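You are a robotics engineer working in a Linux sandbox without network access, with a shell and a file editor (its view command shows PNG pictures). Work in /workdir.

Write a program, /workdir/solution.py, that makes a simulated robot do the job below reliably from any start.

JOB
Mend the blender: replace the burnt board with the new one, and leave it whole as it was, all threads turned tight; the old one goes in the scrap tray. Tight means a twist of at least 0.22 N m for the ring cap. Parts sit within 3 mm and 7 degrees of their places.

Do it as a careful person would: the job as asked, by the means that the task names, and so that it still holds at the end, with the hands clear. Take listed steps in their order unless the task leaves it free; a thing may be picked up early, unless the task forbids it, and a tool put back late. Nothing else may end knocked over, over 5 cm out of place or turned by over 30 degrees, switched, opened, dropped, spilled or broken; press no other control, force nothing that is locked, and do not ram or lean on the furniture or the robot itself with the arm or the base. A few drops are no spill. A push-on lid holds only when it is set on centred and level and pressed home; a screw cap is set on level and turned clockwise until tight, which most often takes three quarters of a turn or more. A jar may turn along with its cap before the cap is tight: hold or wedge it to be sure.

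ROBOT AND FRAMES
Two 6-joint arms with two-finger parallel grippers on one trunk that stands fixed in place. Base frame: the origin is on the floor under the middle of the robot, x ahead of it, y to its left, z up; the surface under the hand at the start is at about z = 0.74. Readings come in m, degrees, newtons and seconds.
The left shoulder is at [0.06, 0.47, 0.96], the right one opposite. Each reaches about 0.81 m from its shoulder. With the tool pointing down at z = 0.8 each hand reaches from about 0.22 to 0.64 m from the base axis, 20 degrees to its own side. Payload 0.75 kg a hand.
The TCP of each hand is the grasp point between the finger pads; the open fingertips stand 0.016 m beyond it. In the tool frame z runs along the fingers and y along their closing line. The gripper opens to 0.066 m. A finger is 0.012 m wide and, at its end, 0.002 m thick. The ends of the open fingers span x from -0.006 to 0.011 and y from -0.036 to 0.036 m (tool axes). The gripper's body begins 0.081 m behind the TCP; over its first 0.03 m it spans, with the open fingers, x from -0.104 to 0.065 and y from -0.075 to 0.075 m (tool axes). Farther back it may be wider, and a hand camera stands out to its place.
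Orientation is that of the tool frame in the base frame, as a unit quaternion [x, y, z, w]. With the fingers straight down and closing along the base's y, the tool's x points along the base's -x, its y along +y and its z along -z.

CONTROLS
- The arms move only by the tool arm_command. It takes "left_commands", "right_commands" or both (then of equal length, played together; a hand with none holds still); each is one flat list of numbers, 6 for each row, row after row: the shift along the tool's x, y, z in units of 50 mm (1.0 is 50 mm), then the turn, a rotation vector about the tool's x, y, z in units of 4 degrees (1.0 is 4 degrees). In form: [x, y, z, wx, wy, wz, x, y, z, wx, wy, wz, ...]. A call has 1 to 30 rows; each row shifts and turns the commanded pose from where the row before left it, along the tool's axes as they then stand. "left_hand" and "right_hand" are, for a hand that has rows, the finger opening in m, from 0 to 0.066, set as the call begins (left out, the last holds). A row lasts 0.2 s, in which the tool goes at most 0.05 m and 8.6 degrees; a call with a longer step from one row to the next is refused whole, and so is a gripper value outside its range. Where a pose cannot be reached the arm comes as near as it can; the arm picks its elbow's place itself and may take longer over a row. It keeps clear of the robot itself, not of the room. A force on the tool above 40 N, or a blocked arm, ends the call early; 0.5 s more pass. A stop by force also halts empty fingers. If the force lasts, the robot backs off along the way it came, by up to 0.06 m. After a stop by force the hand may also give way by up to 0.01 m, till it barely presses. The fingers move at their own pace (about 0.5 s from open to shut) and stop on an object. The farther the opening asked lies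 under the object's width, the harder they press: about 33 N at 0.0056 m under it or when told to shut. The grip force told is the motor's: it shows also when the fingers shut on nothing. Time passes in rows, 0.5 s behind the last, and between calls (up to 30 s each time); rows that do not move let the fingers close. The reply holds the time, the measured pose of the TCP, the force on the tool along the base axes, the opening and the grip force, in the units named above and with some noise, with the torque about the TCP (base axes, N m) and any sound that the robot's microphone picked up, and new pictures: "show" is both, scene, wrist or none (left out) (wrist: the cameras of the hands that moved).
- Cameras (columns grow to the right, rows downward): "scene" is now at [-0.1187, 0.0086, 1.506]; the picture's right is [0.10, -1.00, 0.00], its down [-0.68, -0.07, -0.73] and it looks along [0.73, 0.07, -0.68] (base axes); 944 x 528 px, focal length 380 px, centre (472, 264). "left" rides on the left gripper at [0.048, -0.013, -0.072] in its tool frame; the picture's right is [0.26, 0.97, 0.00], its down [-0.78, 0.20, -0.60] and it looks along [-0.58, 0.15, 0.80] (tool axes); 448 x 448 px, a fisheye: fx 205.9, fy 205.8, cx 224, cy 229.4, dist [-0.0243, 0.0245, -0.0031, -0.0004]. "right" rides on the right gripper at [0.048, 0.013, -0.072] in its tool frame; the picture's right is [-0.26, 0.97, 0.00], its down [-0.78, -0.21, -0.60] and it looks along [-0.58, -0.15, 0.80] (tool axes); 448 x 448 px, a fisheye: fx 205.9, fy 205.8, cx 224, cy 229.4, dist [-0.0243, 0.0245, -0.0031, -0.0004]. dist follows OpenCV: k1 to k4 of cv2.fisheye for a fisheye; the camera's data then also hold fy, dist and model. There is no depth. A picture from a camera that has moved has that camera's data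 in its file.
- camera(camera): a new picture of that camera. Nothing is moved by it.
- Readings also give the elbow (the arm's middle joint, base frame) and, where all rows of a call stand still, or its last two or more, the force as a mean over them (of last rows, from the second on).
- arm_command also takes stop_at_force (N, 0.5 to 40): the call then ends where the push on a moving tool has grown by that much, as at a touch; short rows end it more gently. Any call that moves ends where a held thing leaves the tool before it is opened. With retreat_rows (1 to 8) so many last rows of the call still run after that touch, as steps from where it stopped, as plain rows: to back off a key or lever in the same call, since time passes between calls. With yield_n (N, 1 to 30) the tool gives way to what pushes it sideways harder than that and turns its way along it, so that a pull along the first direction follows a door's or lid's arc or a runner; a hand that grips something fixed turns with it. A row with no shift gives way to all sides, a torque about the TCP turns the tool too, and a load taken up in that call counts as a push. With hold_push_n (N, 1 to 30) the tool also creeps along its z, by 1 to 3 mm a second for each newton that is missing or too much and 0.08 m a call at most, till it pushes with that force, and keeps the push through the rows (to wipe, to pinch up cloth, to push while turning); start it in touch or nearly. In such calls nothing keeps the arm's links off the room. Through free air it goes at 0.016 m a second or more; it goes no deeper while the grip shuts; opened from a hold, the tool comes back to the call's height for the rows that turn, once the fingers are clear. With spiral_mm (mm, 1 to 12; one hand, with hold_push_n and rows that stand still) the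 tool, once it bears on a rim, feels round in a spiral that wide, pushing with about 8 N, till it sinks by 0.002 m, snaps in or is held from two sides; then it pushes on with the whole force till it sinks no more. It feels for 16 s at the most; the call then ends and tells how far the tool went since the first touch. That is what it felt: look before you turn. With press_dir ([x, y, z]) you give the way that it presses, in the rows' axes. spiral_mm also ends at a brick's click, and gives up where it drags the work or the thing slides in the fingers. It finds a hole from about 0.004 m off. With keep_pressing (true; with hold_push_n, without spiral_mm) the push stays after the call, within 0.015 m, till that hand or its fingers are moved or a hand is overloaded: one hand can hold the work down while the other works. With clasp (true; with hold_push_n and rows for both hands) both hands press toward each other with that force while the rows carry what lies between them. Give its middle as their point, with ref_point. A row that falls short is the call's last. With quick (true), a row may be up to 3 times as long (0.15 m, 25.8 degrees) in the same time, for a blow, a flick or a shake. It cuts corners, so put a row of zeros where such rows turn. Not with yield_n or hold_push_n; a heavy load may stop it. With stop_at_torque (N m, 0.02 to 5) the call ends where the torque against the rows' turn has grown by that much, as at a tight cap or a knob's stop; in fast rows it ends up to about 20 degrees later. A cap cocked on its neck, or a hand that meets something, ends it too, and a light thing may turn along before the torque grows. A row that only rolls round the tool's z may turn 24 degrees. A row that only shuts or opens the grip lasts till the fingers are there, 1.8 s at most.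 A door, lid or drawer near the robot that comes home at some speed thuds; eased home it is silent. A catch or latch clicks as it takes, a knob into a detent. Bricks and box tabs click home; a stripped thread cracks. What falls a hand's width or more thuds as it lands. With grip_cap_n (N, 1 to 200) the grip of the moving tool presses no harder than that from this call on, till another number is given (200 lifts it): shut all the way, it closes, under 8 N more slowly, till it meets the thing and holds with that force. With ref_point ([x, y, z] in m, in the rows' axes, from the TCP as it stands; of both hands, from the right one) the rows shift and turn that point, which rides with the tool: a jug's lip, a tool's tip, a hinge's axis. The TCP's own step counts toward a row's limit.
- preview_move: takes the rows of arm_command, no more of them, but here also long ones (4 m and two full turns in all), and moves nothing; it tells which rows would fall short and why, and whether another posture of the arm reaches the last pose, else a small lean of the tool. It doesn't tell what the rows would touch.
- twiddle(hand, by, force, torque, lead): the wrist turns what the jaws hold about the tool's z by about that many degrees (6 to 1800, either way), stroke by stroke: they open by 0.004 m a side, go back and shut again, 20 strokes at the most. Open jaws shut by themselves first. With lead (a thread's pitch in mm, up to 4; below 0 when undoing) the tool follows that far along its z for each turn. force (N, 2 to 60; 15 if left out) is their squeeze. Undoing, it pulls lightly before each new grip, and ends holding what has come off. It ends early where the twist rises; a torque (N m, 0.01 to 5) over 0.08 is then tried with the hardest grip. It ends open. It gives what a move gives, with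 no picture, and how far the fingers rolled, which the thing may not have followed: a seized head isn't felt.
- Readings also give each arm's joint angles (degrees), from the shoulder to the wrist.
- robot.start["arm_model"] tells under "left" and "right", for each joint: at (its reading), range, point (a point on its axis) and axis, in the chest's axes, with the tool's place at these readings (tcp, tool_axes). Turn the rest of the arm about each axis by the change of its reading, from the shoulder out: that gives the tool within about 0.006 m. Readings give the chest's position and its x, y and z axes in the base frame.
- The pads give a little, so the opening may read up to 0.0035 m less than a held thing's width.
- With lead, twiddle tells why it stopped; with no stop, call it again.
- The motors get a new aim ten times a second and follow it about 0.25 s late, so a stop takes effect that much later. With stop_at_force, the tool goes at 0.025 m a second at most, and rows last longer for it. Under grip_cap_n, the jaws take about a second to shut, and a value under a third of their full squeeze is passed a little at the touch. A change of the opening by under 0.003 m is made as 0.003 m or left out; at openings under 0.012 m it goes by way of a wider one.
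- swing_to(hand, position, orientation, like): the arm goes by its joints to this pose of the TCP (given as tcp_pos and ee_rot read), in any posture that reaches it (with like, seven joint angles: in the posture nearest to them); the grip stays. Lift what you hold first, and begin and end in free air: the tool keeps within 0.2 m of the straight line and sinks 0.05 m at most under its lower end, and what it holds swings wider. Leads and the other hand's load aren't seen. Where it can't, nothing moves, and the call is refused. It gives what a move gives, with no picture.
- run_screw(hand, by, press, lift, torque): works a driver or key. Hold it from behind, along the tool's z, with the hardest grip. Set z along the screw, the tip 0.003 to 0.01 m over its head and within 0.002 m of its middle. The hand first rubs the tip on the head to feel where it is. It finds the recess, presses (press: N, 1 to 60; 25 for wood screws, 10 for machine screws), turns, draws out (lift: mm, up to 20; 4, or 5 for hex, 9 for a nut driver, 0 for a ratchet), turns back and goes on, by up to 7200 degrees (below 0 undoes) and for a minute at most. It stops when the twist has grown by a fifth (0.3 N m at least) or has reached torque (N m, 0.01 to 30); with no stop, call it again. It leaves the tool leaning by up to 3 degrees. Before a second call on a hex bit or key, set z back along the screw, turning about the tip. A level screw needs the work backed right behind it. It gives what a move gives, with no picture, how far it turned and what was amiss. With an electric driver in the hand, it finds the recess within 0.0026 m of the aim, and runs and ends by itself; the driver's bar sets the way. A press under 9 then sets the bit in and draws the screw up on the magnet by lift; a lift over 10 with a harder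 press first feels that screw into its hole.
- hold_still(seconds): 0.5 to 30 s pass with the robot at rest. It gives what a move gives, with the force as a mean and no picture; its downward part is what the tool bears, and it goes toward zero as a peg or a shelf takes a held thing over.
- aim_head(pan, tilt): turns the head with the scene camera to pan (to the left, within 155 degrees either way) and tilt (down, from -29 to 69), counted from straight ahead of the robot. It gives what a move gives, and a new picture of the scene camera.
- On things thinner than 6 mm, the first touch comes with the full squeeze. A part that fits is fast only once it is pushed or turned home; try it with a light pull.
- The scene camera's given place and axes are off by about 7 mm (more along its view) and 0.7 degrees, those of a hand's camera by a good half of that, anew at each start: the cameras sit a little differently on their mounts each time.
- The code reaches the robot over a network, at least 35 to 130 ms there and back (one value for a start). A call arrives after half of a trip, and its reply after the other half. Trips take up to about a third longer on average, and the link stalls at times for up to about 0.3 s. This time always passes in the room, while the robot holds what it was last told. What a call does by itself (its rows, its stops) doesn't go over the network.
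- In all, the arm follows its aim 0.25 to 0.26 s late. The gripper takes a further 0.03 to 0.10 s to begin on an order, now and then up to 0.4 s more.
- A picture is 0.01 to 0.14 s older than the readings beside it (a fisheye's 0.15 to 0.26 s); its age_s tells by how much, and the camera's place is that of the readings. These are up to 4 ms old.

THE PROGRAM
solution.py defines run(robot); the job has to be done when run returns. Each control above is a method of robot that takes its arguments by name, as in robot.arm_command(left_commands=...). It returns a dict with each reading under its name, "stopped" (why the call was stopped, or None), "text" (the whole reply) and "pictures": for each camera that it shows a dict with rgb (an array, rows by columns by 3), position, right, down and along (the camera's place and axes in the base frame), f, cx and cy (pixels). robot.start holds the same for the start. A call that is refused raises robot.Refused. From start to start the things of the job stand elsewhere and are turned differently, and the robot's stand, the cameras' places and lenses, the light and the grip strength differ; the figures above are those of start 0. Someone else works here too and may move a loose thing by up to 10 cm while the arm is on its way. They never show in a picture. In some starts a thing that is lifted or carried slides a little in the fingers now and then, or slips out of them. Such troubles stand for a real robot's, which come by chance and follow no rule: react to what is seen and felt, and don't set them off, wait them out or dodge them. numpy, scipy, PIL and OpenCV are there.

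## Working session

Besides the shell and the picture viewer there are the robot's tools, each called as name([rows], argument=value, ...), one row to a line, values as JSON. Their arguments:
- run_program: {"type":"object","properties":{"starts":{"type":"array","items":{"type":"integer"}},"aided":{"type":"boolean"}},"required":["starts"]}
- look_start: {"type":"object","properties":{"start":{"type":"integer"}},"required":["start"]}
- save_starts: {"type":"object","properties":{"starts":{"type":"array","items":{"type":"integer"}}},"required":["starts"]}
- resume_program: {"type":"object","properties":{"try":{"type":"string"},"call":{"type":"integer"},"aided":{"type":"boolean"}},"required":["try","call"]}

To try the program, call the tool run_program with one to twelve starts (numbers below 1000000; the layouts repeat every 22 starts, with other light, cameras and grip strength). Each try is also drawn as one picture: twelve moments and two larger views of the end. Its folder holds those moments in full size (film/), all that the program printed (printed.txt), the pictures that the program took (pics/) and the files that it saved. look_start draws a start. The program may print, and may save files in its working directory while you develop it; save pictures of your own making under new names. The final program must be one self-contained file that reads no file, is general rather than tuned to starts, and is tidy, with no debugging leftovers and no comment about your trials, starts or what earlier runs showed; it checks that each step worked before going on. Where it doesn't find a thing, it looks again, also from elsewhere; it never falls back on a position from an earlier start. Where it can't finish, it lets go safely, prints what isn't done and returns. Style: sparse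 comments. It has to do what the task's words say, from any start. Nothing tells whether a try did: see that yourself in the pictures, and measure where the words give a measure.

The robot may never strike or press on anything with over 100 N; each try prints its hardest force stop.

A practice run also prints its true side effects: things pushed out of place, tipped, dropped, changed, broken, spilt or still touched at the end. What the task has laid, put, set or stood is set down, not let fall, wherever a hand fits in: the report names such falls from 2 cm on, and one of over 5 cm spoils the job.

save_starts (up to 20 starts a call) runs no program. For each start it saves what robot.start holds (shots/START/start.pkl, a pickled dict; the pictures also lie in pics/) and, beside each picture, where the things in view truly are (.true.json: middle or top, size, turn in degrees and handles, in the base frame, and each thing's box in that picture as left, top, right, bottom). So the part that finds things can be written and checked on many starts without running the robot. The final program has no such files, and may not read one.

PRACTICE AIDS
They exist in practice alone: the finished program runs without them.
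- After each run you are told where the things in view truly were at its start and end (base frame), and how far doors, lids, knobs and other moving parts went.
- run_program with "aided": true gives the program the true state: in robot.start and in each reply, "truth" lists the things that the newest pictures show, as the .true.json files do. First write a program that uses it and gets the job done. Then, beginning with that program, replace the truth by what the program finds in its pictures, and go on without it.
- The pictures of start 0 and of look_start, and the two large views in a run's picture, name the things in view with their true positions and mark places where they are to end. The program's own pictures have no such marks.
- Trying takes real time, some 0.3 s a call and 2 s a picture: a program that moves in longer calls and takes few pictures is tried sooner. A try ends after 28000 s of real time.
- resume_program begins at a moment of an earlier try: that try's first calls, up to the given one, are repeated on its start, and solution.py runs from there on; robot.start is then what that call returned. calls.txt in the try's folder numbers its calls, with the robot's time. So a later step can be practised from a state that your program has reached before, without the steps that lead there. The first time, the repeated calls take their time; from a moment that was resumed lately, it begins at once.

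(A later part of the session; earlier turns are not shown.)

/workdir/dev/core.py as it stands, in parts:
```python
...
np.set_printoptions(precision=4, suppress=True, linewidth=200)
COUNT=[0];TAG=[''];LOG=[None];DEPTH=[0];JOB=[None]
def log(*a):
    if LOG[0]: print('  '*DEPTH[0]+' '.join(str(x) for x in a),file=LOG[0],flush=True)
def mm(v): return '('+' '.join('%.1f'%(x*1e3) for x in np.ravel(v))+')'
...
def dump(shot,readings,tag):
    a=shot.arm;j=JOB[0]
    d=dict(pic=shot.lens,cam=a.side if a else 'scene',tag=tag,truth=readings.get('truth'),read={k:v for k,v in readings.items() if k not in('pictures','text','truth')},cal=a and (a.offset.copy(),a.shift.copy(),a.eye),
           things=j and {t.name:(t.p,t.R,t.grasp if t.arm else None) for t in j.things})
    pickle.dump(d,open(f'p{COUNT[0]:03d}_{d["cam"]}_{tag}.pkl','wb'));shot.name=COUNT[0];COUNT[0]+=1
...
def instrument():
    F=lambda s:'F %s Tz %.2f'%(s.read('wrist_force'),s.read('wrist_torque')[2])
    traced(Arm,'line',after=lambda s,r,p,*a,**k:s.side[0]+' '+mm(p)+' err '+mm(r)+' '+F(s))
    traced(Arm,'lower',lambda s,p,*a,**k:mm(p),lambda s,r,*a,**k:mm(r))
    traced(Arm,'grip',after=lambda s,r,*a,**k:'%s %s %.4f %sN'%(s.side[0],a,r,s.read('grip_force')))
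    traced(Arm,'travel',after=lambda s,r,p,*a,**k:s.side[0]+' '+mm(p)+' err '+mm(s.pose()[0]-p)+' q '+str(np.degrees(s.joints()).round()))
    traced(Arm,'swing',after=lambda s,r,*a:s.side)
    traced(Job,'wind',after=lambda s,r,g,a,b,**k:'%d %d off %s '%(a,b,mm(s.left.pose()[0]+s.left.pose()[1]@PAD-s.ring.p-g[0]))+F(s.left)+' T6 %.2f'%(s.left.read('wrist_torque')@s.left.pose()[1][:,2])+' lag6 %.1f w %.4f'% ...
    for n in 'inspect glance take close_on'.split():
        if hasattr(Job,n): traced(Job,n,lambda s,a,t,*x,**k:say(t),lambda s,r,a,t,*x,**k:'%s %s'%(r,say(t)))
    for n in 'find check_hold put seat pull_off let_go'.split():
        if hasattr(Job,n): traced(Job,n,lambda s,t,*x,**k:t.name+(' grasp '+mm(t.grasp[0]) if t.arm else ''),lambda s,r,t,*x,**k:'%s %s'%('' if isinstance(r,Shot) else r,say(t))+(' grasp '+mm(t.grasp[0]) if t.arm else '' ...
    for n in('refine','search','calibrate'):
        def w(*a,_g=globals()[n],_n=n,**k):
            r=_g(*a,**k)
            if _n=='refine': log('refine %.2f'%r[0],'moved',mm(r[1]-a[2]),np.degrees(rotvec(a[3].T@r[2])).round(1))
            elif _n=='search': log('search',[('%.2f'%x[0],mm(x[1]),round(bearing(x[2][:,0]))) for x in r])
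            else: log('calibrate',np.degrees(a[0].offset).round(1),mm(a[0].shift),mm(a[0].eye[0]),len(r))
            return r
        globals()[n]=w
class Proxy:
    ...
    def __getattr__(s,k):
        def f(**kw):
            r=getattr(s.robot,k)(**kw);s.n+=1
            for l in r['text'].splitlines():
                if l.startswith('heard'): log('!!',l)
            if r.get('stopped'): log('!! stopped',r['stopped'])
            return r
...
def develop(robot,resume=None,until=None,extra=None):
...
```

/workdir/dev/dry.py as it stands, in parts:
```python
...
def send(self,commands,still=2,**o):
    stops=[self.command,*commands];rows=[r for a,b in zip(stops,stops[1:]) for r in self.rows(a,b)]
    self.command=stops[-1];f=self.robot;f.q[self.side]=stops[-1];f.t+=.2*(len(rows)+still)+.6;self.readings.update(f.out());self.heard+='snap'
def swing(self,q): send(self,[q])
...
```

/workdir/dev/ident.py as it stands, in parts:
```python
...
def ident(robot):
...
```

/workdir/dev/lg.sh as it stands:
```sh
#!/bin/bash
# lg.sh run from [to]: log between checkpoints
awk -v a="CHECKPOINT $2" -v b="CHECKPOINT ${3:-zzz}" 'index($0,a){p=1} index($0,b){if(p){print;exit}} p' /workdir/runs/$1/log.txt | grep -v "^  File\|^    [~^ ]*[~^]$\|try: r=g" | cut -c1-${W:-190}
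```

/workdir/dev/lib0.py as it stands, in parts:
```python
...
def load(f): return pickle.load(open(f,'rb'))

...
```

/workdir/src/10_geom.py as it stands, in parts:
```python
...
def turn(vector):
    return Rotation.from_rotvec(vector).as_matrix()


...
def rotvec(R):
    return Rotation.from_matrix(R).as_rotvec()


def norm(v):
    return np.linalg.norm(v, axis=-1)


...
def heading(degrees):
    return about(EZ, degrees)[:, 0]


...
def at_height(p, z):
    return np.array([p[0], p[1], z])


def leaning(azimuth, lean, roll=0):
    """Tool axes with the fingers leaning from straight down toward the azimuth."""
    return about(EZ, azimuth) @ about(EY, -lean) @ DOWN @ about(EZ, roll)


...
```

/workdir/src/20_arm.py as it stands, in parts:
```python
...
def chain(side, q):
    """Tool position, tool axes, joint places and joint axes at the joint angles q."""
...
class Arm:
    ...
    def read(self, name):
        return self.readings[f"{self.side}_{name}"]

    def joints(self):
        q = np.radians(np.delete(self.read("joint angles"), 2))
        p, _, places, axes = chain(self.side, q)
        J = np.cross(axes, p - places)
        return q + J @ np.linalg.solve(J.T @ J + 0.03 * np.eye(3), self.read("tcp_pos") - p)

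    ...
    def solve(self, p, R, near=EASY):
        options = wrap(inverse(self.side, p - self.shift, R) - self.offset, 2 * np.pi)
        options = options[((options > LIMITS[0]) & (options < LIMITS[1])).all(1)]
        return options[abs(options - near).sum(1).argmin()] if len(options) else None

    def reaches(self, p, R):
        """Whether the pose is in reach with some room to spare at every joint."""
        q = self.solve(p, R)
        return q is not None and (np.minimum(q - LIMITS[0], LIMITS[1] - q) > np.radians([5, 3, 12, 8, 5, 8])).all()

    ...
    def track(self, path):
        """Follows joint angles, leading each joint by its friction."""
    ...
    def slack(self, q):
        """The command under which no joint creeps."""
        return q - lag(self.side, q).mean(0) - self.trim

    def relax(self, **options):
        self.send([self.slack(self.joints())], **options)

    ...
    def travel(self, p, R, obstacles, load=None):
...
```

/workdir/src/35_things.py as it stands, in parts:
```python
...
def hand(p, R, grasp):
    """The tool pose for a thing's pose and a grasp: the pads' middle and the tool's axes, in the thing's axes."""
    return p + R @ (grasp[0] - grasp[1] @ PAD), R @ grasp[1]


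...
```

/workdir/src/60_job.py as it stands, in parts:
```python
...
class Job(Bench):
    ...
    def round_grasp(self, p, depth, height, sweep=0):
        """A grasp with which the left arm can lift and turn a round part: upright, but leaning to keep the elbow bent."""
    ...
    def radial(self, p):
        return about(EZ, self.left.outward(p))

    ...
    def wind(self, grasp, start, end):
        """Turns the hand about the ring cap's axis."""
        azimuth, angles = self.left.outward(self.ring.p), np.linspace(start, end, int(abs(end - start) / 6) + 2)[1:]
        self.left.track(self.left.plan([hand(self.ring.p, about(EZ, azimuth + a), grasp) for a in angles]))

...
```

```bash
cd /workdir && python - <<'E'
s=open('dev/core.py').read()
s=s.replace("""                if l.startswith('heard'): log('!!',l)
""","""                if l.split(':')[0] not in r or l.startswith('heard'): log('!!',l[:300])
""")
s=s.replace("""+' err '+mm(r)+' '+F(s))""","""+' err '+mm(r)+' '+F(s)+(' lag %s trim %s'%(np.degrees(s.joints()-s.command).round(2),np.degrees(s.trim).round(2)) if VERB[0] else ''))""")
s=s.replace("COUNT=[0];","VERB=[0];COUNT=[0];")
open('dev/core.py','w').write(s)
E
cat > solution.py <<'E'
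import sys; sys.path.insert(0,'/workdir/dev')
from core import *
VERB[0]=1
def run(robot): develop(robot,resume=('044_start6','remove_ring'),until='remove_shell')
E
dev/lg.sh 044_start4 hold_body | grep -v "line ->\|refine" | cut -c1-200 | tail -42
```

```text
  lower (524.7 174.3 974.1)
  lower -> (1.7)
  grip -> l (0,) 0.0367 27.0N
take -> None knob (525.9 173.6 966.2)[yaw -32.5 z [ 0.1 -0.  89.9]] TRUE [0.52, 0.172, 0.96] yaw -90.0 tilt 1 z [0.954, 0.967]
pull_off knob grasp (0.9 -0.0 -2.4)
  !! heard: pop
  check_hold knob grasp (0.9 -0.0 -2.4)
    pic 41
  check_hold ->  knob (525.3 174.9 1001.5)[yaw -32.3 z [ 0.3 -0.2 89.7]] TRUE [0.52, 0.173, 0.995] yaw -90.0 tilt 1 z [0.987, 1.002] grasp (1.8 -0.1 -3.7)
pull_off -> True knob (525.3 174.9 1001.5)[yaw -32.3 z [ 0.3 -0.2 89.7]] TRUE [0.52, 0.173, 0.995] yaw -90.0 tilt 1 z [0.987, 1.002] grasp (1.8 -0.1 -3.7)
put knob grasp (1.8 -0.1 -3.7)
  travel -> l (610.5 550.0 806.3) err (6.5 1.0 10.4) q [-8. 37. 86.  1. 33. -1.]
  check_hold knob grasp (1.8 -0.1 -3.7)
    pic 42
  check_hold ->  knob (619.0 552.3 809.7)[yaw 8.1 z [ 1.9 -0.  88.1]] TRUE [0.615, 0.55, 0.804] yaw -50.0 tilt 3 z [0.796, 0.811] grasp (1.3 -0.2 -3.2)
  lower (610.2 549.8 761.8)
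  lower -> (-0.8)
  let_go knob grasp (1.3 -0.2 -3.2)
    grip -> l (0.052700000000000004,) 0.0526 0.1N
  let_go -> None knob (612.1 550.9 752.3)[yaw 7.9 z [ 0.8  0.4 89.2]] TRUE [0.608, 0.549, 0.746] yaw -50.0 tilt 0 z [0.74, 0.753]
put -> None knob (612.1 550.9 753.0)[yaw 8.3 z [ 0.  0. 90.]] TRUE [0.608, 0.549, 0.746] yaw -50.0 tilt 0 z [0.74, 0.753]
== CHECKPOINT remove_ring call 236 t 503.6 real 255 cpu 13
take ring cap (525.0 173.7 951.9)[yaw -32.5 z [ 0.  0. 90.]] TRUE [0.52, 0.172, 0.947] yaw -90.0 tilt 1 z [0.941, 0.953]
  travel -> l (521.7 175.8 998.9) err (-2.3 0.8 6.6) q [33. 15. 89.  0. 41. -1.]
  grip -> l (0.066,) 0.0658 0.1N
  pic 43
  glance ring cap (525.0 173.7 951.9)[yaw -32.5 z [ 0.  0. 90.]] TRUE [0.52, 0.172, 0.947] yaw -90.0 tilt 1 z [0.941, 0.953]
  glance -> None ring cap (526.4 173.9 952.7)[yaw -32.5 z [ 0.  -0.1 89.9]] TRUE [0.52, 0.172, 0.947] yaw -90.0 tilt 1 z [0.941, 0.953]
  lower (523.1 175.9 959.6)
  lower -> (-0.1)
  grip -> l (0,) 0.0496 26.6N
take -> None ring cap (526.4 173.9 952.7)[yaw -32.5 z [ 0.  -0.1 89.9]] TRUE [0.521, 0.172, 0.947] yaw -91.0 tilt 1 z [0.941, 0.954]
!! stopped stopped in row 14 (right hand): the arm was blocked (hand on the other arm); the commanded pose is now the measured one
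Traceback (most recent call last):
core.Trouble: the left arm stopped: stopped in row 14 (right hand): the arm was blocked (hand on the other arm); the commanded pose is now the measured one

pic 44
```

resume_program(try="044_start6", call=228, aided=true)

```text
start 6: the program ran to its end; ended at 712 s after 81 calls; force stops 0; side effects: rw body is still touched; picture: runs/045_start6/film.png
truly, at the start (base frame, m): new board middle [0.481, 0.225, 0.744], turned 4.0 degrees; handle shell middle [0.42, 0.12, 0.903], turned -90.0 degrees; ring cap middle [0.42, 0.12, 0.947], turned -90.0 degrees; top knob middle [0.42, 0.12, 0.96], turned -90.0 degrees; scrap tray top [0.46, -0.18, 0.744], turned -90.0 degrees; blender body middle [0.42, 0.12, 0.854], turned -90.0 degrees; scrap tray middle [0.46, -0.18, 0.757], turned -90.0 degrees; board block middle [0.48, 0.32, 0.748], turned -90.0 degrees
truly, at the end (base frame, m): new board middle [0.483, 0.319, 0.771], turned 88.0 degrees; handle shell middle [0.425, 0.119, 0.904], turned -90.0 degrees; ring cap middle [0.425, 0.119, 0.951], turned 85.0 degrees; top knob middle [0.43, 0.522, 0.746], turned -38.0 degrees; blender body middle [0.423, 0.119, 0.855], turned -90.0 degrees; board block middle [0.479, 0.319, 0.748], turned -92.0 degrees; scrap tray middle [0.46, -0.18, 0.757], turned -90.0 degrees; leaflet middle [0.72, -0.077, 0.873], turned -86.0 degrees
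FAILED in remove_ring Trouble('the fingers have lost the ring cap')
```

```bash
cd /workdir && grep '!!' runs/045_start6/log.txt | sed 's/^ *//' | cut -c1-260 | sed 's/[0-9.-]\+/N/g' | sort | uniq -c | sort -rn | head; grep "line ->" runs/045_start6/log.txt | sed 's/.*err/err/' | tail -28
```

```text
err (-2.1 1.3 -1.7) F [2.2, -1.9, 3.6] Tz 0.02 lag [-0.34  0.02  0.57  0.25 -0.12 -0.38] trim [-0.18  0.11 -0.24  0.03 -0.14 -0.29]
err (-0.9 0.1 -0.8) F [1.2, -1.1, 4.0] Tz 0.02 lag [-0.2   0.36 -0.07  0.26  0.36 -0.56] trim [-0.2   0.01  0.02  0.11 -0.23 -0.35]
err (-0.4 0.7 -1.5) F [2.8, -1.3, 4.6] Tz 0.03 lag [-0.21  0.49 -0.02  0.09  0.38 -0.19] trim [-0.19  0.04  0.    0.14 -0.15 -0.38]
err (0.0 0.0 0.6) F [10.3, -9.5, 1.2] Tz 0.00 lag [-0.19  2.65 -0.12 -0.03  0.34 -0.3 ] trim [-0.19  0.08  0.01  0.11 -0.08 -0.29]
err (0.1 -0.3 -1.1) F [0.9, -1.6, 3.9] Tz -0.01 lag [-0.2   0.46 -0.06  0.03  0.18 -0.54] trim [-0.18  0.08 -0.02  0.08 -0.05 -0.33]
err (-0.5 -0.5 0.4) F [9.5, -10.3, 1.1] Tz 0.01 lag [-0.21  2.57  0.1   0.23  0.04 -0.27] trim [-0.17  0.12 -0.02  0.08 -0.08 -0.36]
err (-0.1 -0.3 -1.0) F [-0.8, 0.1, 2.3] Tz -0.03 lag [-0.22  0.52 -0.13  0.28  0.3  -0.52] trim [-0.17  0.08  0.03  0.14 -0.14 -0.3 ]
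err (0.4 -0.2 1.3) F [9.5, -9.6, 0.9] Tz 0.00 lag [-0.19  2.78 -0.4   0.12  0.53 -0.41] trim [-0.17  0.13 -0.01  0.17 -0.1  -0.4 ]
err (0.7 0.6 -0.4) F [-8.9, 7.8, -2.2] Tz 0.01 lag [-0.32  0.61  0.27 -0.07  0.59  0.01] trim [-0.16  0.15 -0.11  0.14 -0.01 -0.37]
err (0.2 0.6 0.1) F [6.2, -5.2, 0.1] Tz -0.01 lag [-0.3   3.01 -0.54 -0.01  0.82 -0.02] trim [-0.18  0.21 -0.19  0.09  0.08 -0.29]
err (0.6 -0.2 -0.8) F [7.6, -7.3, -1.2] Tz -0.01 lag [ 0.03  3.   -0.36 -0.25  0.38  0.02] trim [-0.18  0.26 -0.29  0.05  0.21 -0.24]
err (1.1 -0.6 1.5) F [8.9, -10.0, 1.2] Tz 0.02 lag [-0.04  3.04 -0.8  -0.02  0.67  0.06] trim [-0.16  0.29 -0.3  -0.03  0.17 -0.19]
err (0.5 -0.2 1.4) F [11.0, -8.8, 1.0] Tz -0.02 lag [-0.03  2.85 -0.57 -0.13  0.52  0.11] trim [-0.16  0.32 -0.44 -0.04  0.23 -0.14]
err (0.7 -1.2 0.6) F [4.7, -4.6, -1.6] Tz 0.01 lag [-0.01  3.42 -1.43  0.07  1.25 -0.25] trim [-0.17  0.29 -0.46 -0.05  0.22 -0.1 ]
err (1.6 -1.9 2.4) F [8.3, -6.8, -0.9] Tz -0.04 lag [-0.33  3.51 -1.65  0.26  1.39 -0.28] trim [-0.16  0.44 -0.46 -0.03  0.44 -0.11]
err (1.6 -1.9 3.2) F [10.2, -9.1, 2.2] Tz -0.01 lag [-0.31  3.44 -1.64  0.24  1.41 -0.3 ] trim [-0.18  0.46 -0.46  0.04  0.46 -0.13]
err (2.1 -1.6 2.9) F [10.4, -9.2, 1.7] Tz 0.00 lag [-0.25  3.1  -1.04 -0.02  0.63 -0.32] trim [-0.19  0.46 -0.46  0.09  0.46 -0.15]
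err (1.5 -0.5 2.6) F [10.2, -9.9, 0.1] Tz 0.02 lag [-0.05  3.03 -0.88 -0.15  0.29 -0.34] trim [-0.17  0.46 -0.46  0.04  0.42 -0.17]
err (2.8 -1.9 2.4) F [10.3, -10.1, 1.0] Tz 0.02 lag [-0.08  3.35 -1.38 -0.1   0.8   0.03] trim [-0.18  0.44 -0.46 -0.    0.42 -0.19]
err (2.6 -2.3 2.6) F [9.3, -8.4, 0.1] Tz 0.03 lag [-0.29  3.33 -1.36 -0.1   0.75 -0.13] trim [-0.19  0.46 -0.46 -0.02  0.44 -0.16]
err (2.1 -3.9 4.2) F [9.2, -8.1, 1.6] Tz -0.01 lag [-0.2   3.31 -1.6   0.1   0.83 -0.46] trim [-0.19  0.46 -0.46 -0.03  0.44 -0.18]
err (1.8 -2.4 2.5) F [10.6, -9.8, 0.3] Tz -0.02 lag [ 0.04  3.25 -1.2  -0.02  0.71 -0.16] trim [-0.19  0.46 -0.46 -0.03  0.44 -0.18]
err (2.9 -2.8 4.0) F [11.6, -9.4, 0.6] Tz -0.04 lag [-0.31  3.48 -1.86  0.17  1.19 -0.43] trim [-0.16  0.46 -0.46 -0.04  0.43 -0.14]
err (2.3 -2.3 3.6) F [11.8, -9.6, 1.9] Tz -0.01 lag [-0.31  3.4  -1.64  0.17  1.15 -0.33] trim [-0.16  0.46 -0.46 -0.04  0.43 -0.14]
err (2.4 -2.3 4.4) F [10.3, -9.9, 0.8] Tz -0.02 lag [-0.34  3.35 -1.73  0.21  1.26 -0.36] trim [-0.17  0.46 -0.46  0.01  0.46 -0.17]
err (2.8 -3.0 5.9) F [9.7, -9.1, 1.4] Tz 0.01 lag [-0.31  3.32 -1.94  0.22  1.27 -0.36] trim [-0.17  0.46 -0.46  0.01  0.46 -0.17]
```

```bash
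cd /workdir && for r in 041_start6 044_start0 044_start9; do echo $r; dev/lg.sh $r remove_ring remove_shell | grep "wind" | sed 's/.*off (\([^)]*\)).*lag6 \([^ ]*\).*/(\1|\2)/' | tr '\n' ' '; echo; done;  dev/lg.sh 044_start9 remove_ring | grep -v "refine\|wind" | tail -28 | cut -c1-150
```

```text
041_start6
(0.4 -0.4 2.8|-0.2) (0.6 -1.0 -0.2|0.6) (0.2 0.1 1.9|0.1) (1.3 -1.5 1.2|0.5) (0.2 -0.7 0.3|-0.5) (0.5 -1.7 1.0|0.5) (-0.0 -1.6 -0.4|-0.1) (0.7 -2.3 0.5|0.6) (1.1 -0.3 1.2|-0.2) (0.4 -2.3 0.5|0.5) (-0.2 -0.5 1.6|0.0) (0.5 -2.2 0.7|0.4) (0.3 -0.6 -0.0|0.2) (0.4 -3.4 1.1|0.6) (1.4 0.1 1.4|0.0) (0.2 -2.4 0.7|0.7) (0.3 -1.1 1.0|-0.2) (0.4 -2.5 1.4|0.4) (1.6 -1.3 1.6|0.3) (-0.0 -2.3 1.1|0.6) (1.1 -1.5 1.2|0.2) (0.2 -1.3 -1.5|0.4) 
044_start0
(-1.7 -0.5 -0.0|-0.1) (-0.4 0.5 -2.2|0.5) (-1.9 -0.3 -0.4|0.1) (-1.0 -0.1 -0.7|0.5) (-0.2 -0.1 1.3|-0.1) (-0.4 -1.1 0.3|0.6) (-0.1 -0.7 0.9|-0.0) (-1.1 0.5 0.1|0.5) (-0.6 -0.7 0.9|0.0) (0.5 -0.5 -0.8|0.6) (-0.3 -0.4 2.8|-0.4) (0.1 -0.4 -1.9|0.6) (-0.1 -0.2 1.5|-0.2) (-0.2 0.7 -1.2|0.9) (-0.7 -0.7 1.2|0.1) (-1.4 0.2 -1.7|0.6) (-1.0 -0.7 1.2|0.1) (-1.6 1.2 -3.1|0.8) (-1.0 -0.6 2.1|-0.2) (-1.8 0.7 -2.7|1.2) (-1.6 -0.5 -1.1|-0.3) (-0.9 0.4 -1.0|1.3) 
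044_start9
(0.0 1.5 1.7|0.3) (-1.1 0.7 0.2|0.2) (-1.5 0.2 0.7|-0.3) (-1.1 1.0 0.5|-0.0) (-0.7 0.1 1.3|-0.6) (-0.1 0.4 0.4|-0.1) (0.4 -0.5 3.1|-0.9) (0.3 -0.3 0.5|-0.2) (-0.5 0.2 1.5|-0.4) (0.1 -0.1 -0.9|-0.1) (0.2 -0.1 1.5|-0.6) (-0.1 -0.0 -2.2|-0.1) (0.5 -0.5 1.2|-0.9) (0.1 -0.4 -1.1|0.3) (0.1 0.5 -0.1|-0.1) (0.6 -0.6 -1.6|0.4) (0.6 0.8 2.7|-0.4) (1.0 0.0 -1.4|0.4) (-0.1 -0.1 1.1|0.1) (0.9 -0.8 -1.2|0.0) (-0.3 0.3 -0.4|-0.1) (-0.1 0.0 -0.7|1.9) 
    line -> l (424.3 548.7 763.2) err (1.4 0.4 0.6) F [-3.0, 0.3, 4.6] Tz -0.04
    line -> l (424.3 548.7 760.3) err (0.7 -0.5 0.3) F [-3.3, -2.0, 2.5] Tz 0.06
    line -> l (424.3 548.7 757.4) err (1.7 0.5 1.7) F [-5.9, -1.1, 7.5] Tz 0.01
    line -> l (424.3 548.7 754.5) err (3.1 0.7 4.0) F [-10.8, -3.3, 14.9] Tz 0.11
  lower -> (-1.3)
  let_go ring cap grasp (-1.3 -0.0 -3.3)
    grip -> l (0.066,) 0.0660 0.0N
    line -> l (428.8 549.7 794.5) err (-1.9 0.5 -1.5) F [4.3, 2.3, -7.6] Tz -0.04
  let_go -> None ring cap (433.5 550.6 751.0)[yaw 12.2 z [ 0.8  0.2 89.2]] TRUE [0.437, 0.55, 0.746] yaw 147.0 tilt 0 z [0.74, 0.752]
put -> None ring cap (433.5 550.6 752.0)[yaw 12.2 z [ 0.  0. 90.]] TRUE [0.437, 0.55, 0.746] yaw 147.0 tilt 0 z [0.74, 0.752]
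== CHECKPOINT remove_shell call 357 t 824.1 real 512 cpu 16
take shell (465.6 70.3 939.6)[yaw -44.6 z [ 0.  0. 90.]] TRUE [0.471, 0.07, 0.904] yaw -88.0 tilt 1 z [0.866, 0.941]
  travel -> l (463.4 72.4 979.3) err (3.4 4.2 9.2) q [44. 21. 81. -1. 43.  3.]
  grip -> l (0.066,) 0.0660 0.0N
  line -> l (463.4 72.4 971.3) err (1.9 4.1 -2.5) F [0.6, -0.6, 3.3] Tz 0.00
  line -> l (463.4 72.4 971.3) err (1.4 3.9 -2.5) F [8.2, -8.1, 0.0] Tz -0.06
  line -> l (463.4 72.4 971.3) err (2.4 2.8 1.4) F [3.2, -3.2, -2.0] Tz -0.01
  line -> l (463.4 72.4 971.3) err (1.5 2.7 -1.5) F [0.0, -1.4, 3.1] Tz -0.01
  pic 46
  glance shell (465.6 70.3 939.6)[yaw -44.6 z [ 0.  0. 90.]] TRUE [0.472, 0.069, 0.904] yaw -88.0 tilt 1 z [0.866, 0.941]
Traceback (most recent call last):
core.Trouble: the shell is not where it was

pic 47
```

```bash
cd /workdir && cat > solution.py <<'E'
import sys; sys.path.insert(0,'/workdir/dev')
from core import *
VERB[0]=1
def extra(job,robot):
    L=job.left
    for rows in ([0]*6,[0,0,-20,0,0,0],[0,0,0,0,0,44]):
        r=robot.preview_move(left_commands=rows);print({k:v for k,v in r.items() if k not in('truth','pictures')})
    print(chain('left',L.command)[0])
    ring=job.ring;ring.p=ring.p+EZ*.06;ring.R=job.radial(ring.p);g=job.round_grasp(ring.p-EZ*.06,.0045,.04,STROKE)
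    job.travel(L,hand(ring.p,ring.R,g));L.swing(L.slack(L.joints()))
    rec=[];ac=robot.robot.arm_command
    class P:
        def __getattr__(s,k): return getattr(robot,k)
        def arm_command(s,**kw):
            r=robot.arm_command(**kw);rec.append((kw,r['left_joint angles'],r['left_tcp_pos'],r['left_ee_rot'],r['left_wrist_force'],r['left_wrist_torque']));return r
    L.robot=P();c0=L.command.copy()
    job.wind(g,0,60)
    for k in range(9):
        job.wind(g,60,-60);L.relax();job.wind(g,-60,60);L.relax();print(np.degrees(L.joints()-L.command).round(2),L.read('wrist_force'))
    pickle.dump((c0,rec),open('rec.pkl','wb'))
def run(robot): develop(robot,resume=('044_start6','remove_ring'),until='remove_ring',extra=extra)
E
```

```text
(no output)
```

resume_program(try="044_start6", call=228, aided=true)

```text
start 6: the program ran to its end; ended at 663 s after 42 calls; force stops 0; side effects: rw body is still touched; picture: runs/046_start6/film.png
truly, at the start (base frame, m): new board middle [0.481, 0.225, 0.744], turned 4.0 degrees; handle shell middle [0.42, 0.12, 0.903], turned -90.0 degrees; ring cap middle [0.42, 0.12, 0.947], turned -90.0 degrees; top knob middle [0.42, 0.12, 0.96], turned -90.0 degrees; scrap tray top [0.46, -0.18, 0.744], turned -90.0 degrees; blender body middle [0.42, 0.12, 0.854], turned -90.0 degrees; scrap tray middle [0.46, -0.18, 0.757], turned -90.0 degrees; board block middle [0.48, 0.32, 0.748], turned -90.0 degrees
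truly, at the end (base frame, m): new board middle [0.483, 0.319, 0.771], turned 88.0 degrees; handle shell middle [0.42, 0.121, 0.903], turned -90.0 degrees; ring cap middle [0.42, 0.121, 0.947], turned -90.0 degrees; top knob middle [0.43, 0.522, 0.746], turned -38.0 degrees; blender body middle [0.42, 0.121, 0.854], turned -90.0 degrees; board block middle [0.479, 0.319, 0.748], turned -92.0 degrees; scrap tray middle [0.46, -0.18, 0.757], turned -90.0 degrees; leaflet middle [0.72, -0.077, 0.873], turned -86.0 degrees
{'stopped': None, 'text': 'every row is in reach', 'every row is in reach': ''}
{'stopped': None, 'text': 'left hand would fall short: row 1 (row 1: joint 5 at its end (1 is at the shoulder); short by 0.492 m and 0.0 degrees; no clear posture reaches the last pose from here)', 'left hand would fall short': 'row 1 (row 1: joint 5 at its end (1 is at the shoulder); short by 0.492 m and 0.0 degrees; no clear posture reaches the last pose from here)'}
{'stopped': None, 'text': 'every row is in reach', 'every row is in reach': ''}
[0.4407 0.5215 0.8088]
[-0.08  1.54  0.07  0.02  0.05 -0.19] [7.1, -6.0, 2.8]
[-0.16  1.61 -0.12  0.13  0.22 -0.29] [-2.6, 2.2, -2.3]
[-0.13  1.57 -0.18  0.01  0.28 -0.09] [0.3, -0.8, 1.1]
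[-0.15  1.61 -0.54  0.14  0.36  0.01] [-7.1, 8.2, -5.3]
[-0.05  1.62 -0.24 -0.17  0.16  0.21] [-4.2, 4.9, -2.6]
[-0.12  1.81 -0.83 -0.19  0.42  0.11] [-3.4, 4.5, -3.4]
[-0.14  1.65 -1.11 -0.1   0.37  0.01] [-8.8, 9.8, -4.2]
[-0.09  1.7  -0.95 -0.18  0.3   0.11] [-8.4, 8.4, -5.4]
[-0.13  1.89 -1.71 -0.05  0.55  0.21] [-8.5, 10.7, -5.0]
DONE 662.5 270 0
```

```bash
cd /workdir && cat > /tmp/t.py <<'E'
import sys;sys.path.insert(0,'/workdir/dev')
from core import *
c0,rec=pickle.load(open('runs/046_start6/rec.pkl','rb'))
def sim(f):
    p,R=chain('left',c0)[:2];out=[]
    for kw,*r in rec:
        for row in np.reshape(kw['left_commands'],(-1,6)): p,R=f(p,R,row)
        out.append((p,R))
    return out
def base(p,R,row): return p+R@row[:3]*.05,R@turn(np.radians(row[3:]*4))
def post(p,R,row):
    R=R@turn(np.radians(row[3:]*4));return p+R@row[:3]*.05,R
B=sim(base)
print('measured',*[mm(np.array(rec[i][2])-B[i][0]) for i in range(len(rec)) if len(rec[i][0]['left_commands'])<30][1::2])
for n,f in dict(post=post,r2=lambda p,R,r:base(p,R,r.round(2)),r3=lambda p,R,r:base(p,R,r.round(3)),eul=lambda p,R,r:(p+R@r[:3]*.05,R@Rotation.from_euler('xyz',r[3:]*4,degrees=True).as_matrix())).items():
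    S=sim(f);print(n,mm(S[-1][0]-B[-1][0]),np.degrees(rotvec(S[-1][1]@B[-1][1].T)).round(2))
print([len(r[0]['left_commands'])//6 for r in rec][:12])
print(np.reshape(rec[3][0]['left_commands'],(-1,6)).round(3)[:30])
E
python /tmp/t.py
```

```text
measured (1.4 -0.5 -13.9) (1.6 -0.4 -13.6) (1.6 -0.1 -12.9) (2.1 -1.0 -11.4) (2.1 -0.7 -12.9) (3.3 -1.1 -11.5) (3.7 -1.6 -8.6) (3.5 -1.7 -9.9) (4.5 -3.0 -7.6)
post (-15.7 14.0 -2.4) [0. 0. 0.]
r2 (3.3 -2.0 10.1) [-0.73 -0.24 -2.72]
r3 (-1.3 0.9 1.5) [ 0.1  -0.01  0.12]
eul (-0.3 0.4 -0.8) [8.63 8.85 0.18]
[15, 25, 3, 26, 3, 25, 3, 26, 3, 25, 3, 26]
[[ 0.023 -0.024 -0.156 -0.182 -0.01  -0.03 ]
 [-0.004  0.035 -0.048 -0.323 -0.167 -1.365]
 [-0.032 -0.021  0.031  0.044  0.02   0.057]
 [-0.003 -0.001 -0.026 -0.23  -0.028 -1.41 ]
 [ 0.     0.004  0.001 -0.197 -0.005 -1.414]
 [ 0.     0.004  0.001 -0.197 -0.005 -1.415]
 [ 0.     0.004  0.001 -0.196 -0.005 -1.415]
 [ 0.     0.004  0.    -0.196 -0.005 -1.415]
 [-0.     0.004  0.    -0.196 -0.005 -1.415]
 [-0.     0.004  0.    -0.196 -0.005 -1.415]
 [-0.     0.004 -0.    -0.196 -0.005 -1.415]
 [-0.     0.004 -0.    -0.196 -0.005 -1.415]
 [-0.     0.004 -0.001 -0.196 -0.005 -1.415]
 [-0.011 -0.003  0.315 -0.033  0.481  0.005]
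 [-0.001  0.001  0.025 -0.205  0.034 -1.415]
 [ 0.     0.004 -0.001 -0.199 -0.005 -1.417]
 [ 0.     0.004 -0.001 -0.199 -0.005 -1.417]
 [ 0.     0.004 -0.001 -0.199 -0.005 -1.417]
 [ 0.     0.004 -0.001 -0.199 -0.005 -1.417]
 [ 0.     0.004 -0.001 -0.199 -0.004 -1.417]
 [ 0.     0.004 -0.001 -0.199 -0.004 -1.417]
 [ 0.     0.004 -0.001 -0.199 -0.004 -1.417]
 [ 0.001  0.004 -0.    -0.199 -0.004 -1.417]
 [ 0.001  0.004 -0.    -0.199 -0.004 -1.416]
 [ 0.     0.     0.     0.     0.     0.   ]
 [ 0.     0.     0.     0.     0.     0.   ]]
```

```bash
cd /workdir && cat >> /tmp/t.py <<'E'
print()
idx=[i for i in range(len(rec)) if len(rec[i][0]['left_commands'])<30][1::2]
def rot(i): return Rotation.from_quat(rec[i][3]).as_matrix()
print('meas rot',*[np.degrees(rotvec(rot(i)@B[i][1].T)).round(2) for i in idx[::2]])
H={'r2shift':lambda p,R,r:base(p,R,np.r_[r[:3].round(2),r[3:]]),'r2turn':lambda p,R,r:base(p,R,np.r_[r[:3],r[3:].round(2)]),'r2':lambda p,R,r:base(p,R,r.round(2)),'r3':lambda p,R,r:base(p,R,r.round(3))}
for t in(.002,.005,.01,.02,.04): H['dead%g'%t]=lambda p,R,r,t=t:base(p,R,np.r_[r[:3]*(norm(r[:3])>t),r[3:]])
for t in(.002,.005,.01,.02): H['deadc%g'%t]=lambda p,R,r,t=t:base(p,R,np.r_[r[:3]*(abs(r[:3])>t),r[3:]])
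for n,f in H.items():
    S=sim(f);print(n,*[mm(S[i][0]-B[i][0]) for i in idx[::2]],np.degrees(rotvec(S[-1][1]@B[-1][1].T)).round(2))
E
python /tmp/t.py | tail -14
```

```text
meas rot [ 1.23  1.08 -0.09] [1.15 1.1  0.12] [1.2  0.95 0.38] [0.73 0.54 0.2 ] [0.59 0.39 0.47]
r2shift (0.5 -1.5 1.0) (0.9 -1.7 3.7) (2.3 -1.7 5.6) (3.2 -2.6 7.3) (3.2 -2.1 10.0) [0. 0. 0.]
r2turn (0.1 0.0 0.0) (0.1 0.0 0.0) (0.2 0.1 0.1) (0.2 0.0 0.1) (0.2 -0.0 0.1) [-0.73 -0.24 -2.72]
r2 (0.6 -1.4 1.0) (1.0 -1.7 3.7) (2.4 -1.6 5.7) (3.3 -2.5 7.4) (3.3 -2.0 10.1) [-0.73 -0.24 -2.72]
r3 (-0.0 0.1 0.2) (-0.3 0.3 0.5) (-0.7 0.5 0.9) (-1.0 0.6 1.2) (-1.3 0.9 1.5) [ 0.1  -0.01  0.12]
dead0.002 (0.0 0.0 0.0) (0.0 0.0 0.0) (0.0 0.0 0.0) (0.0 0.0 0.0) (0.0 0.0 0.0) [0. 0. 0.]
dead0.005 (0.4 -2.1 0.4) (1.6 -2.8 1.5) (2.8 -3.6 2.6) (3.9 -4.3 3.8) (5.1 -5.0 4.9) [0. 0. 0.]
dead0.01 (0.4 -2.1 0.4) (1.6 -2.8 1.5) (2.8 -3.6 2.6) (3.9 -4.3 3.8) (5.1 -5.0 4.9) [0. 0. 0.]
dead0.02 (0.4 -2.1 0.4) (1.4 -3.3 1.2) (2.5 -4.0 2.3) (3.7 -4.8 3.5) (4.8 -5.5 4.6) [0. 0. 0.]
dead0.04 (0.0 -1.7 2.8) (0.5 -2.4 6.1) (1.8 -4.2 10.7) (2.5 -4.5 14.2) (3.2 -4.8 17.8) [0. 0. 0.]
deadc0.002 (0.5 -0.2 0.4) (1.3 -0.8 1.7) (2.2 -1.4 2.9) (3.0 -2.0 4.2) (3.9 -2.5 5.5) [0. 0. 0.]
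deadc0.005 (0.8 -1.3 0.3) (2.3 -1.2 1.4) (4.0 -1.2 2.3) (5.7 -1.2 3.4) (7.3 -0.9 4.5) [0. 0. 0.]
deadc0.01 (0.4 -1.4 0.2) (1.3 -3.3 1.0) (3.7 -3.0 2.3) (5.1 -2.8 3.0) (6.7 -2.6 4.1) [0. 0. 0.]
deadc0.02 (0.3 -0.4 0.2) (2.2 -1.3 0.6) (3.5 -1.0 1.8) (4.4 0.5 2.1) (6.0 2.0 2.8) [0. 0. 0.]
```

```bash
cd /workdir && cat > solution.py <<'E'
import sys; sys.path.insert(0,'/workdir/dev')
from core import *
def extra(job,robot):
    L=job.left
    p=np.array([.40,.47,.95]);job.travel(L,(p,leaning(0,0)))
    def go(rows):
        r=robot.arm_command(left_commands=np.ravel(rows).tolist());L.readings.update(r)
    def meas():
        go([[0,-.2,.2,0,0,-1],[0,.2,-.2,0,0,1],[0]*6,[0]*6]);return np.array(L.read('tcp_pos')),Rotation.from_quat(L.read('ee_rot')).as_matrix()
    a=meas()
    for row in ([0,.004,0,0,0,0],[0,.0014,0,0,0,0],[0,.006,0,0,0,0],[0,.014,0,0,0,0],[0,0,0,0,0,.004],[0,0,0,0,0,.044],[0,0,0,0,0,.0014],[0,0,.004,0,0,.3],[0,0,.0014,0,0,.3]):
        row=np.array(row)
        for k in range(2):
            go([row]*30);n=int(abs(row[5])*30/2)+1;go([-row*30/n]*n)
        b=meas();print(row,mm((b[0]-a[0])@a[1]),np.degrees(rotvec(a[1].T@b[1])).round(2));a=b
def run(robot): develop(robot,resume=('044_start6','remove_ring'),until='remove_ring',extra=extra)
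E
```

```text
(no output)
```

resume_program(try="044_start6", call=228, aided=true)

```text
start 6: the program ran to its end; ended at 682 s after 47 calls; force stops 0; side effects: rw body is still touched; picture: runs/047_start6/film.png
truly, at the start (base frame, m): new board middle [0.481, 0.225, 0.744], turned 4.0 degrees; handle shell middle [0.42, 0.12, 0.903], turned -90.0 degrees; ring cap middle [0.42, 0.12, 0.947], turned -90.0 degrees; top knob middle [0.42, 0.12, 0.96], turned -90.0 degrees; scrap tray top [0.46, -0.18, 0.744], turned -90.0 degrees; blender body middle [0.42, 0.12, 0.854], turned -90.0 degrees; scrap tray middle [0.46, -0.18, 0.757], turned -90.0 degrees; board block middle [0.48, 0.32, 0.748], turned -90.0 degrees
truly, at the end (base frame, m): new board middle [0.483, 0.319, 0.771], turned 88.0 degrees; handle shell middle [0.42, 0.121, 0.903], turned -90.0 degrees; ring cap middle [0.42, 0.121, 0.947], turned -90.0 degrees; top knob middle [0.43, 0.522, 0.746], turned -38.0 degrees; blender body middle [0.42, 0.121, 0.854], turned -90.0 degrees; board block middle [0.479, 0.319, 0.748], turned -92.0 degrees; scrap tray middle [0.46, -0.18, 0.757], turned -90.0 degrees; leaflet middle [0.72, -0.077, 0.873], turned -86.0 degrees
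[0.    0.004 0.    0.    0.    0.   ] (-0.0 -0.2 -2.3) [-0.   -0.34  0.23]
[0.     0.0014 0.     0.     0.     0.    ] (0.1 2.1 -0.1) [-0.23 -0.34 -0.12]
[0.    0.006 0.    0.    0.    0.   ] (1.3 -0.1 -0.5) [0.23 0.12 0.12]
[0.    0.014 0.    0.    0.    0.   ] (1.1 0.2 0.6) [-0.11 -0.   -0.12]
[0.    0.    0.    0.    0.    0.004] (0.6 0.9 -1.2) [0.11 0.11 0.23]
[0.    0.    0.    0.    0.    0.044] (1.0 -1.5 0.1) [-0.12 -0.12  0.23]
[0.     0.     0.     0.     0.     0.0014] (1.0 0.1 -0.1) [-0.12 -0.    0.11]
[0.    0.    0.004 0.    0.    0.3  ] (0.6 0.6 0.7) [0.11 0.11 0.12]
[0.     0.     0.0014 0.     0.     0.3   ] (0.2 -0.6 -0.4) [ 0.   -0.11 -0.12]
DONE 681.9 275 0
```

```bash
cd /workdir && cat dev/ident.py; python - <<'E'
import pickle,glob
for f in sorted(glob.glob('runs/04[23]_*/ident.pkl')):
    d=pickle.load(open(f,'rb'));print(f,len(d),list(d[0].keys()))
E
```

```text
from core import *
def ident(robot):
    rd=dict(robot.start);arms=[Arm(robot,rd,h) for h in('left','right')];rng=np.random.default_rng(int(rd['left_tcp_pos'][0]*1e4));out=[]
    for a in arms: a.swing(a.solve(at_height(SHOULDER[a.side]+heading(-HANDED[a.side]*15)*.28,1.08),leaning(-HANDED[a.side]*15,0)))
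    for a,n in zip(arms,(22,10)):
      az=-HANDED[a.side]*8
      for i in range(n):
        while True:
            r,z,lean=rng.uniform(.35,.72),rng.uniform(.86,1.0),rng.choice([0,0,15,25,40,55,80]);p=at_height(SHOULDER[a.side]+heading(az)*r,z);R=leaning(az,lean,rng.choice([0,0,170]))
            if a.reaches(p,R) and a.solve(p,R)[2]>.8 and abs(a.solve(p,R)[4])>.3: break
        a.travel(p,R,np.array([[2.,2,2,0]]));q=a.solve(p,R)
        for k in range(10):
            if k%2==0: d=rng.choice([-1,1],6)*np.radians([.3,.45,.6,.4,.6,.5])
            q0=a.joints();t=q0+d;a.track([t])
            out.append(dict(side=a.side,q0=q0,t=t,cmd=a.command.copy(),q=a.joints(),k=k))
    pickle.dump(out,open('ident.pkl','wb'))
runs/042_start0/ident.pkl 72 ['tag', 'q0', 'cmd', 'q', 'F', 't']
runs/042_start4/ident.pkl 72 ['tag', 'q0', 'cmd', 'q', 'F', 't']
runs/043_start0/ident.pkl 320 ['side', 'q0', 't', 'cmd', 'q', 'k']
runs/043_start12/ident.pkl 320 ['side', 'q0', 't', 'cmd', 'q', 'k']
runs/043_start17/ident.pkl 320 ['side', 'q0', 't', 'cmd', 'q', 'k']
runs/043_start4/ident.pkl 320 ['side', 'q0', 't', 'cmd', 'q', 'k']
runs/043_start6/ident.pkl 320 ['side', 'q0', 't', 'cmd', 'q', 'k']
runs/043_start9/ident.pkl 320 ['side', 'q0', 't', 'cmd', 'q', 'k']
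```

```bash
cd /workdir && cat > dev/ident2.py <<'E'
from core import *
def ident(robot):
    rd=dict(robot.start);arms=[Arm(robot,rd,h) for h in('left','right')];rng=np.random.default_rng(int(rd['left_tcp_pos'][0]*1e4));out=[]
    def rec(a,k,**kw): out.append(dict(side=a.side,cmd=a.command.copy(),q=a.joints(),k=k,w=np.r_[a.read('wrist_force'),a.read('wrist_torque')],**kw))
    for a in arms: a.swing(a.solve(at_height(SHOULDER[a.side]+heading(-HANDED[a.side]*15)*.28,1.08),leaning(-HANDED[a.side]*15,0)))
    for a,n in zip(arms,(20,8)):
      az=-HANDED[a.side]*8
      for i in range(n):
        while True:
            r,z,lean=rng.uniform(.35,.72),rng.uniform(.86,1.0),rng.choice([0,0,15,25,40,55,80]);p=at_height(SHOULDER[a.side]+heading(az)*r,z);R=leaning(az+rng.choice([0,0,-30,30]),lean,rng.choice([0,0,170,60,-60]))
            if a.reaches(p,R) and a.solve(p,R)[2]>.8 and abs(a.solve(p,R)[4])>.3: break
        a.travel(p,R,np.array([[2.,2,2,0]]));q=a.solve(p,R);rec(a,-2)
        a.swing(a.slack(q));rec(a,-1);a.send([],still=3);rec(a,0)
        for k in range(1,7):
            d=rng.choice([-1,1],6)*np.radians([.3,.45,.6,.4,.6,.5])
            q0=a.joints();t=q0+d;a.track([t]);rec(a,k,q0=q0,t=t)
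    pickle.dump(out,open('ident.pkl','wb'))
E
cat > solution.py <<'E'
import sys; sys.path.insert(0,'/workdir/dev')
from ident2 import *
def run(robot): ident(robot)
E
python -c "import solution"
```

```text
(no output)
```

run_program(starts=[0,4,6,9], aided=true)

```text
start 0: the program ran to its end; ended at 441 s after 259 calls; force stops 0; side effects: none; picture: runs/048_start0/film.png
truly, at the start (base frame, m): new board middle [0.519, -0.025, 0.744], turned 36.0 degrees; handle shell middle [0.42, 0.07, 0.903], turned -90.0 degrees; ring cap middle [0.42, 0.07, 0.947], turned -90.0 degrees; top knob middle [0.42, 0.07, 0.96], turned -90.0 degrees; scrap tray top [0.46, -0.23, 0.744], turned -90.0 degrees; blender body middle [0.42, 0.07, 0.854], turned -90.0 degrees; scrap tray middle [0.46, -0.23, 0.757], turned -90.0 degrees
truly, at the end (base frame, m): new board middle [0.519, -0.025, 0.744], turned 36.0 degrees; handle shell middle [0.42, 0.07, 0.903], turned -90.0 degrees; ring cap middle [0.42, 0.07, 0.947], turned -90.0 degrees; top knob middle [0.42, 0.07, 0.96], turned -90.0 degrees; scrap tray top [0.46, -0.23, 0.744], turned -90.0 degrees; board block middle [0.48, 0.27, 0.748], turned -90.0 degrees; scrap tray middle [0.46, -0.23, 0.757], turned -90.0 degrees

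start 4: the program ran to its end; ended at 449 s after 262 calls; force stops 0; side effects: none; picture: runs/048_start4/film.png
truly, at the start (base frame, m): new board middle [0.637, 0.351, 0.75], turned -114.0 degrees; handle shell middle [0.52, 0.17, 0.903], turned -90.0 degrees; ring cap middle [0.52, 0.17, 0.947], turned -90.0 degrees; top knob middle [0.52, 0.17, 0.96], turned -90.0 degrees; scrap tray top [0.56, -0.13, 0.744], turned -90.0 degrees; blender body middle [0.52, 0.17, 0.854], turned -90.0 degrees
truly, at the end (base frame, m): new board middle [0.637, 0.351, 0.75], turned -114.0 degrees; handle shell middle [0.52, 0.17, 0.903], turned -90.0 degrees; ring cap middle [0.52, 0.17, 0.947], turned -90.0 degrees; top knob middle [0.52, 0.17, 0.96], turned -90.0 degrees; scrap tray top [0.56, -0.13, 0.744], turned -90.0 degrees; blue gear tray middle [0.71, -0.865, 0.748], turned -90.0 degrees; board block middle [0.681, 0.345, 0.748], turned -103.0 degrees; blender body middle [0.52, 0.17, 0.854], turned -90.0 degrees

start 6: the program ran to its end; ended at 464 s after 265 calls; force stops 0; side effects: none; picture: runs/048_start6/film.png
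truly, at the start (base frame, m): new board middle [0.481, 0.225, 0.744], turned 4.0 degrees; handle shell middle [0.42, 0.12, 0.903], turned -90.0 degrees; ring cap middle [0.42, 0.12, 0.947], turned -90.0 degrees; top knob middle [0.42, 0.12, 0.96], turned -90.0 degrees; scrap tray top [0.46, -0.18, 0.744], turned -90.0 degrees; blender body middle [0.42, 0.12, 0.854], turned -90.0 degrees; scrap tray middle [0.46, -0.18, 0.757], turned -90.0 degrees; board block middle [0.48, 0.32, 0.748], turned -90.0 degrees
truly, at the end (base frame, m): new board middle [0.481, 0.225, 0.744], turned 4.0 degrees; handle shell middle [0.42, 0.12, 0.903], turned -90.0 degrees; ring cap middle [0.42, 0.12, 0.947], turned -90.0 degrees; top knob middle [0.42, 0.12, 0.96], turned -90.0 degrees; scrap tray top [0.46, -0.18, 0.744], turned -90.0 degrees; board block middle [0.48, 0.32, 0.748], turned -90.0 degrees; blue gear tray middle [0.61, -0.915, 0.748], turned -90.0 degrees

start 9: the program ran to its end; ended at 450 s after 263 calls; force stops 0; side effects: none; picture: runs/048_start9/film.png
truly, at the start (base frame, m): new board middle [0.51, 0.174, 0.744], turned -121.0 degrees; handle shell middle [0.47, 0.07, 0.903], turned -90.0 degrees; ring cap middle [0.47, 0.07, 0.947], turned -90.0 degrees; top knob middle [0.47, 0.07, 0.96], turned -90.0 degrees; scrap tray top [0.51, -0.23, 0.744], turned -90.0 degrees; blender body middle [0.47, 0.07, 0.854], turned -90.0 degrees; board block middle [0.53, 0.27, 0.748], turned -90.0 degrees; scrap tray middle [0.51, -0.23, 0.757], turned -90.0 degrees
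truly, at the end (base frame, m): new board middle [0.51, 0.174, 0.744], turned -121.0 degrees; handle shell middle [0.47, 0.07, 0.903], turned -90.0 degrees; ring cap middle [0.47, 0.07, 0.947], turned -90.0 degrees; top knob middle [0.47, 0.07, 0.96], turned -90.0 degrees; scrap tray top [0.51, -0.23, 0.744], turned -90.0 degrees; board block middle [0.53, 0.27, 0.748], turned -90.0 degrees; scrap tray middle [0.51, -0.23, 0.757], turned -90.0 degrees
```

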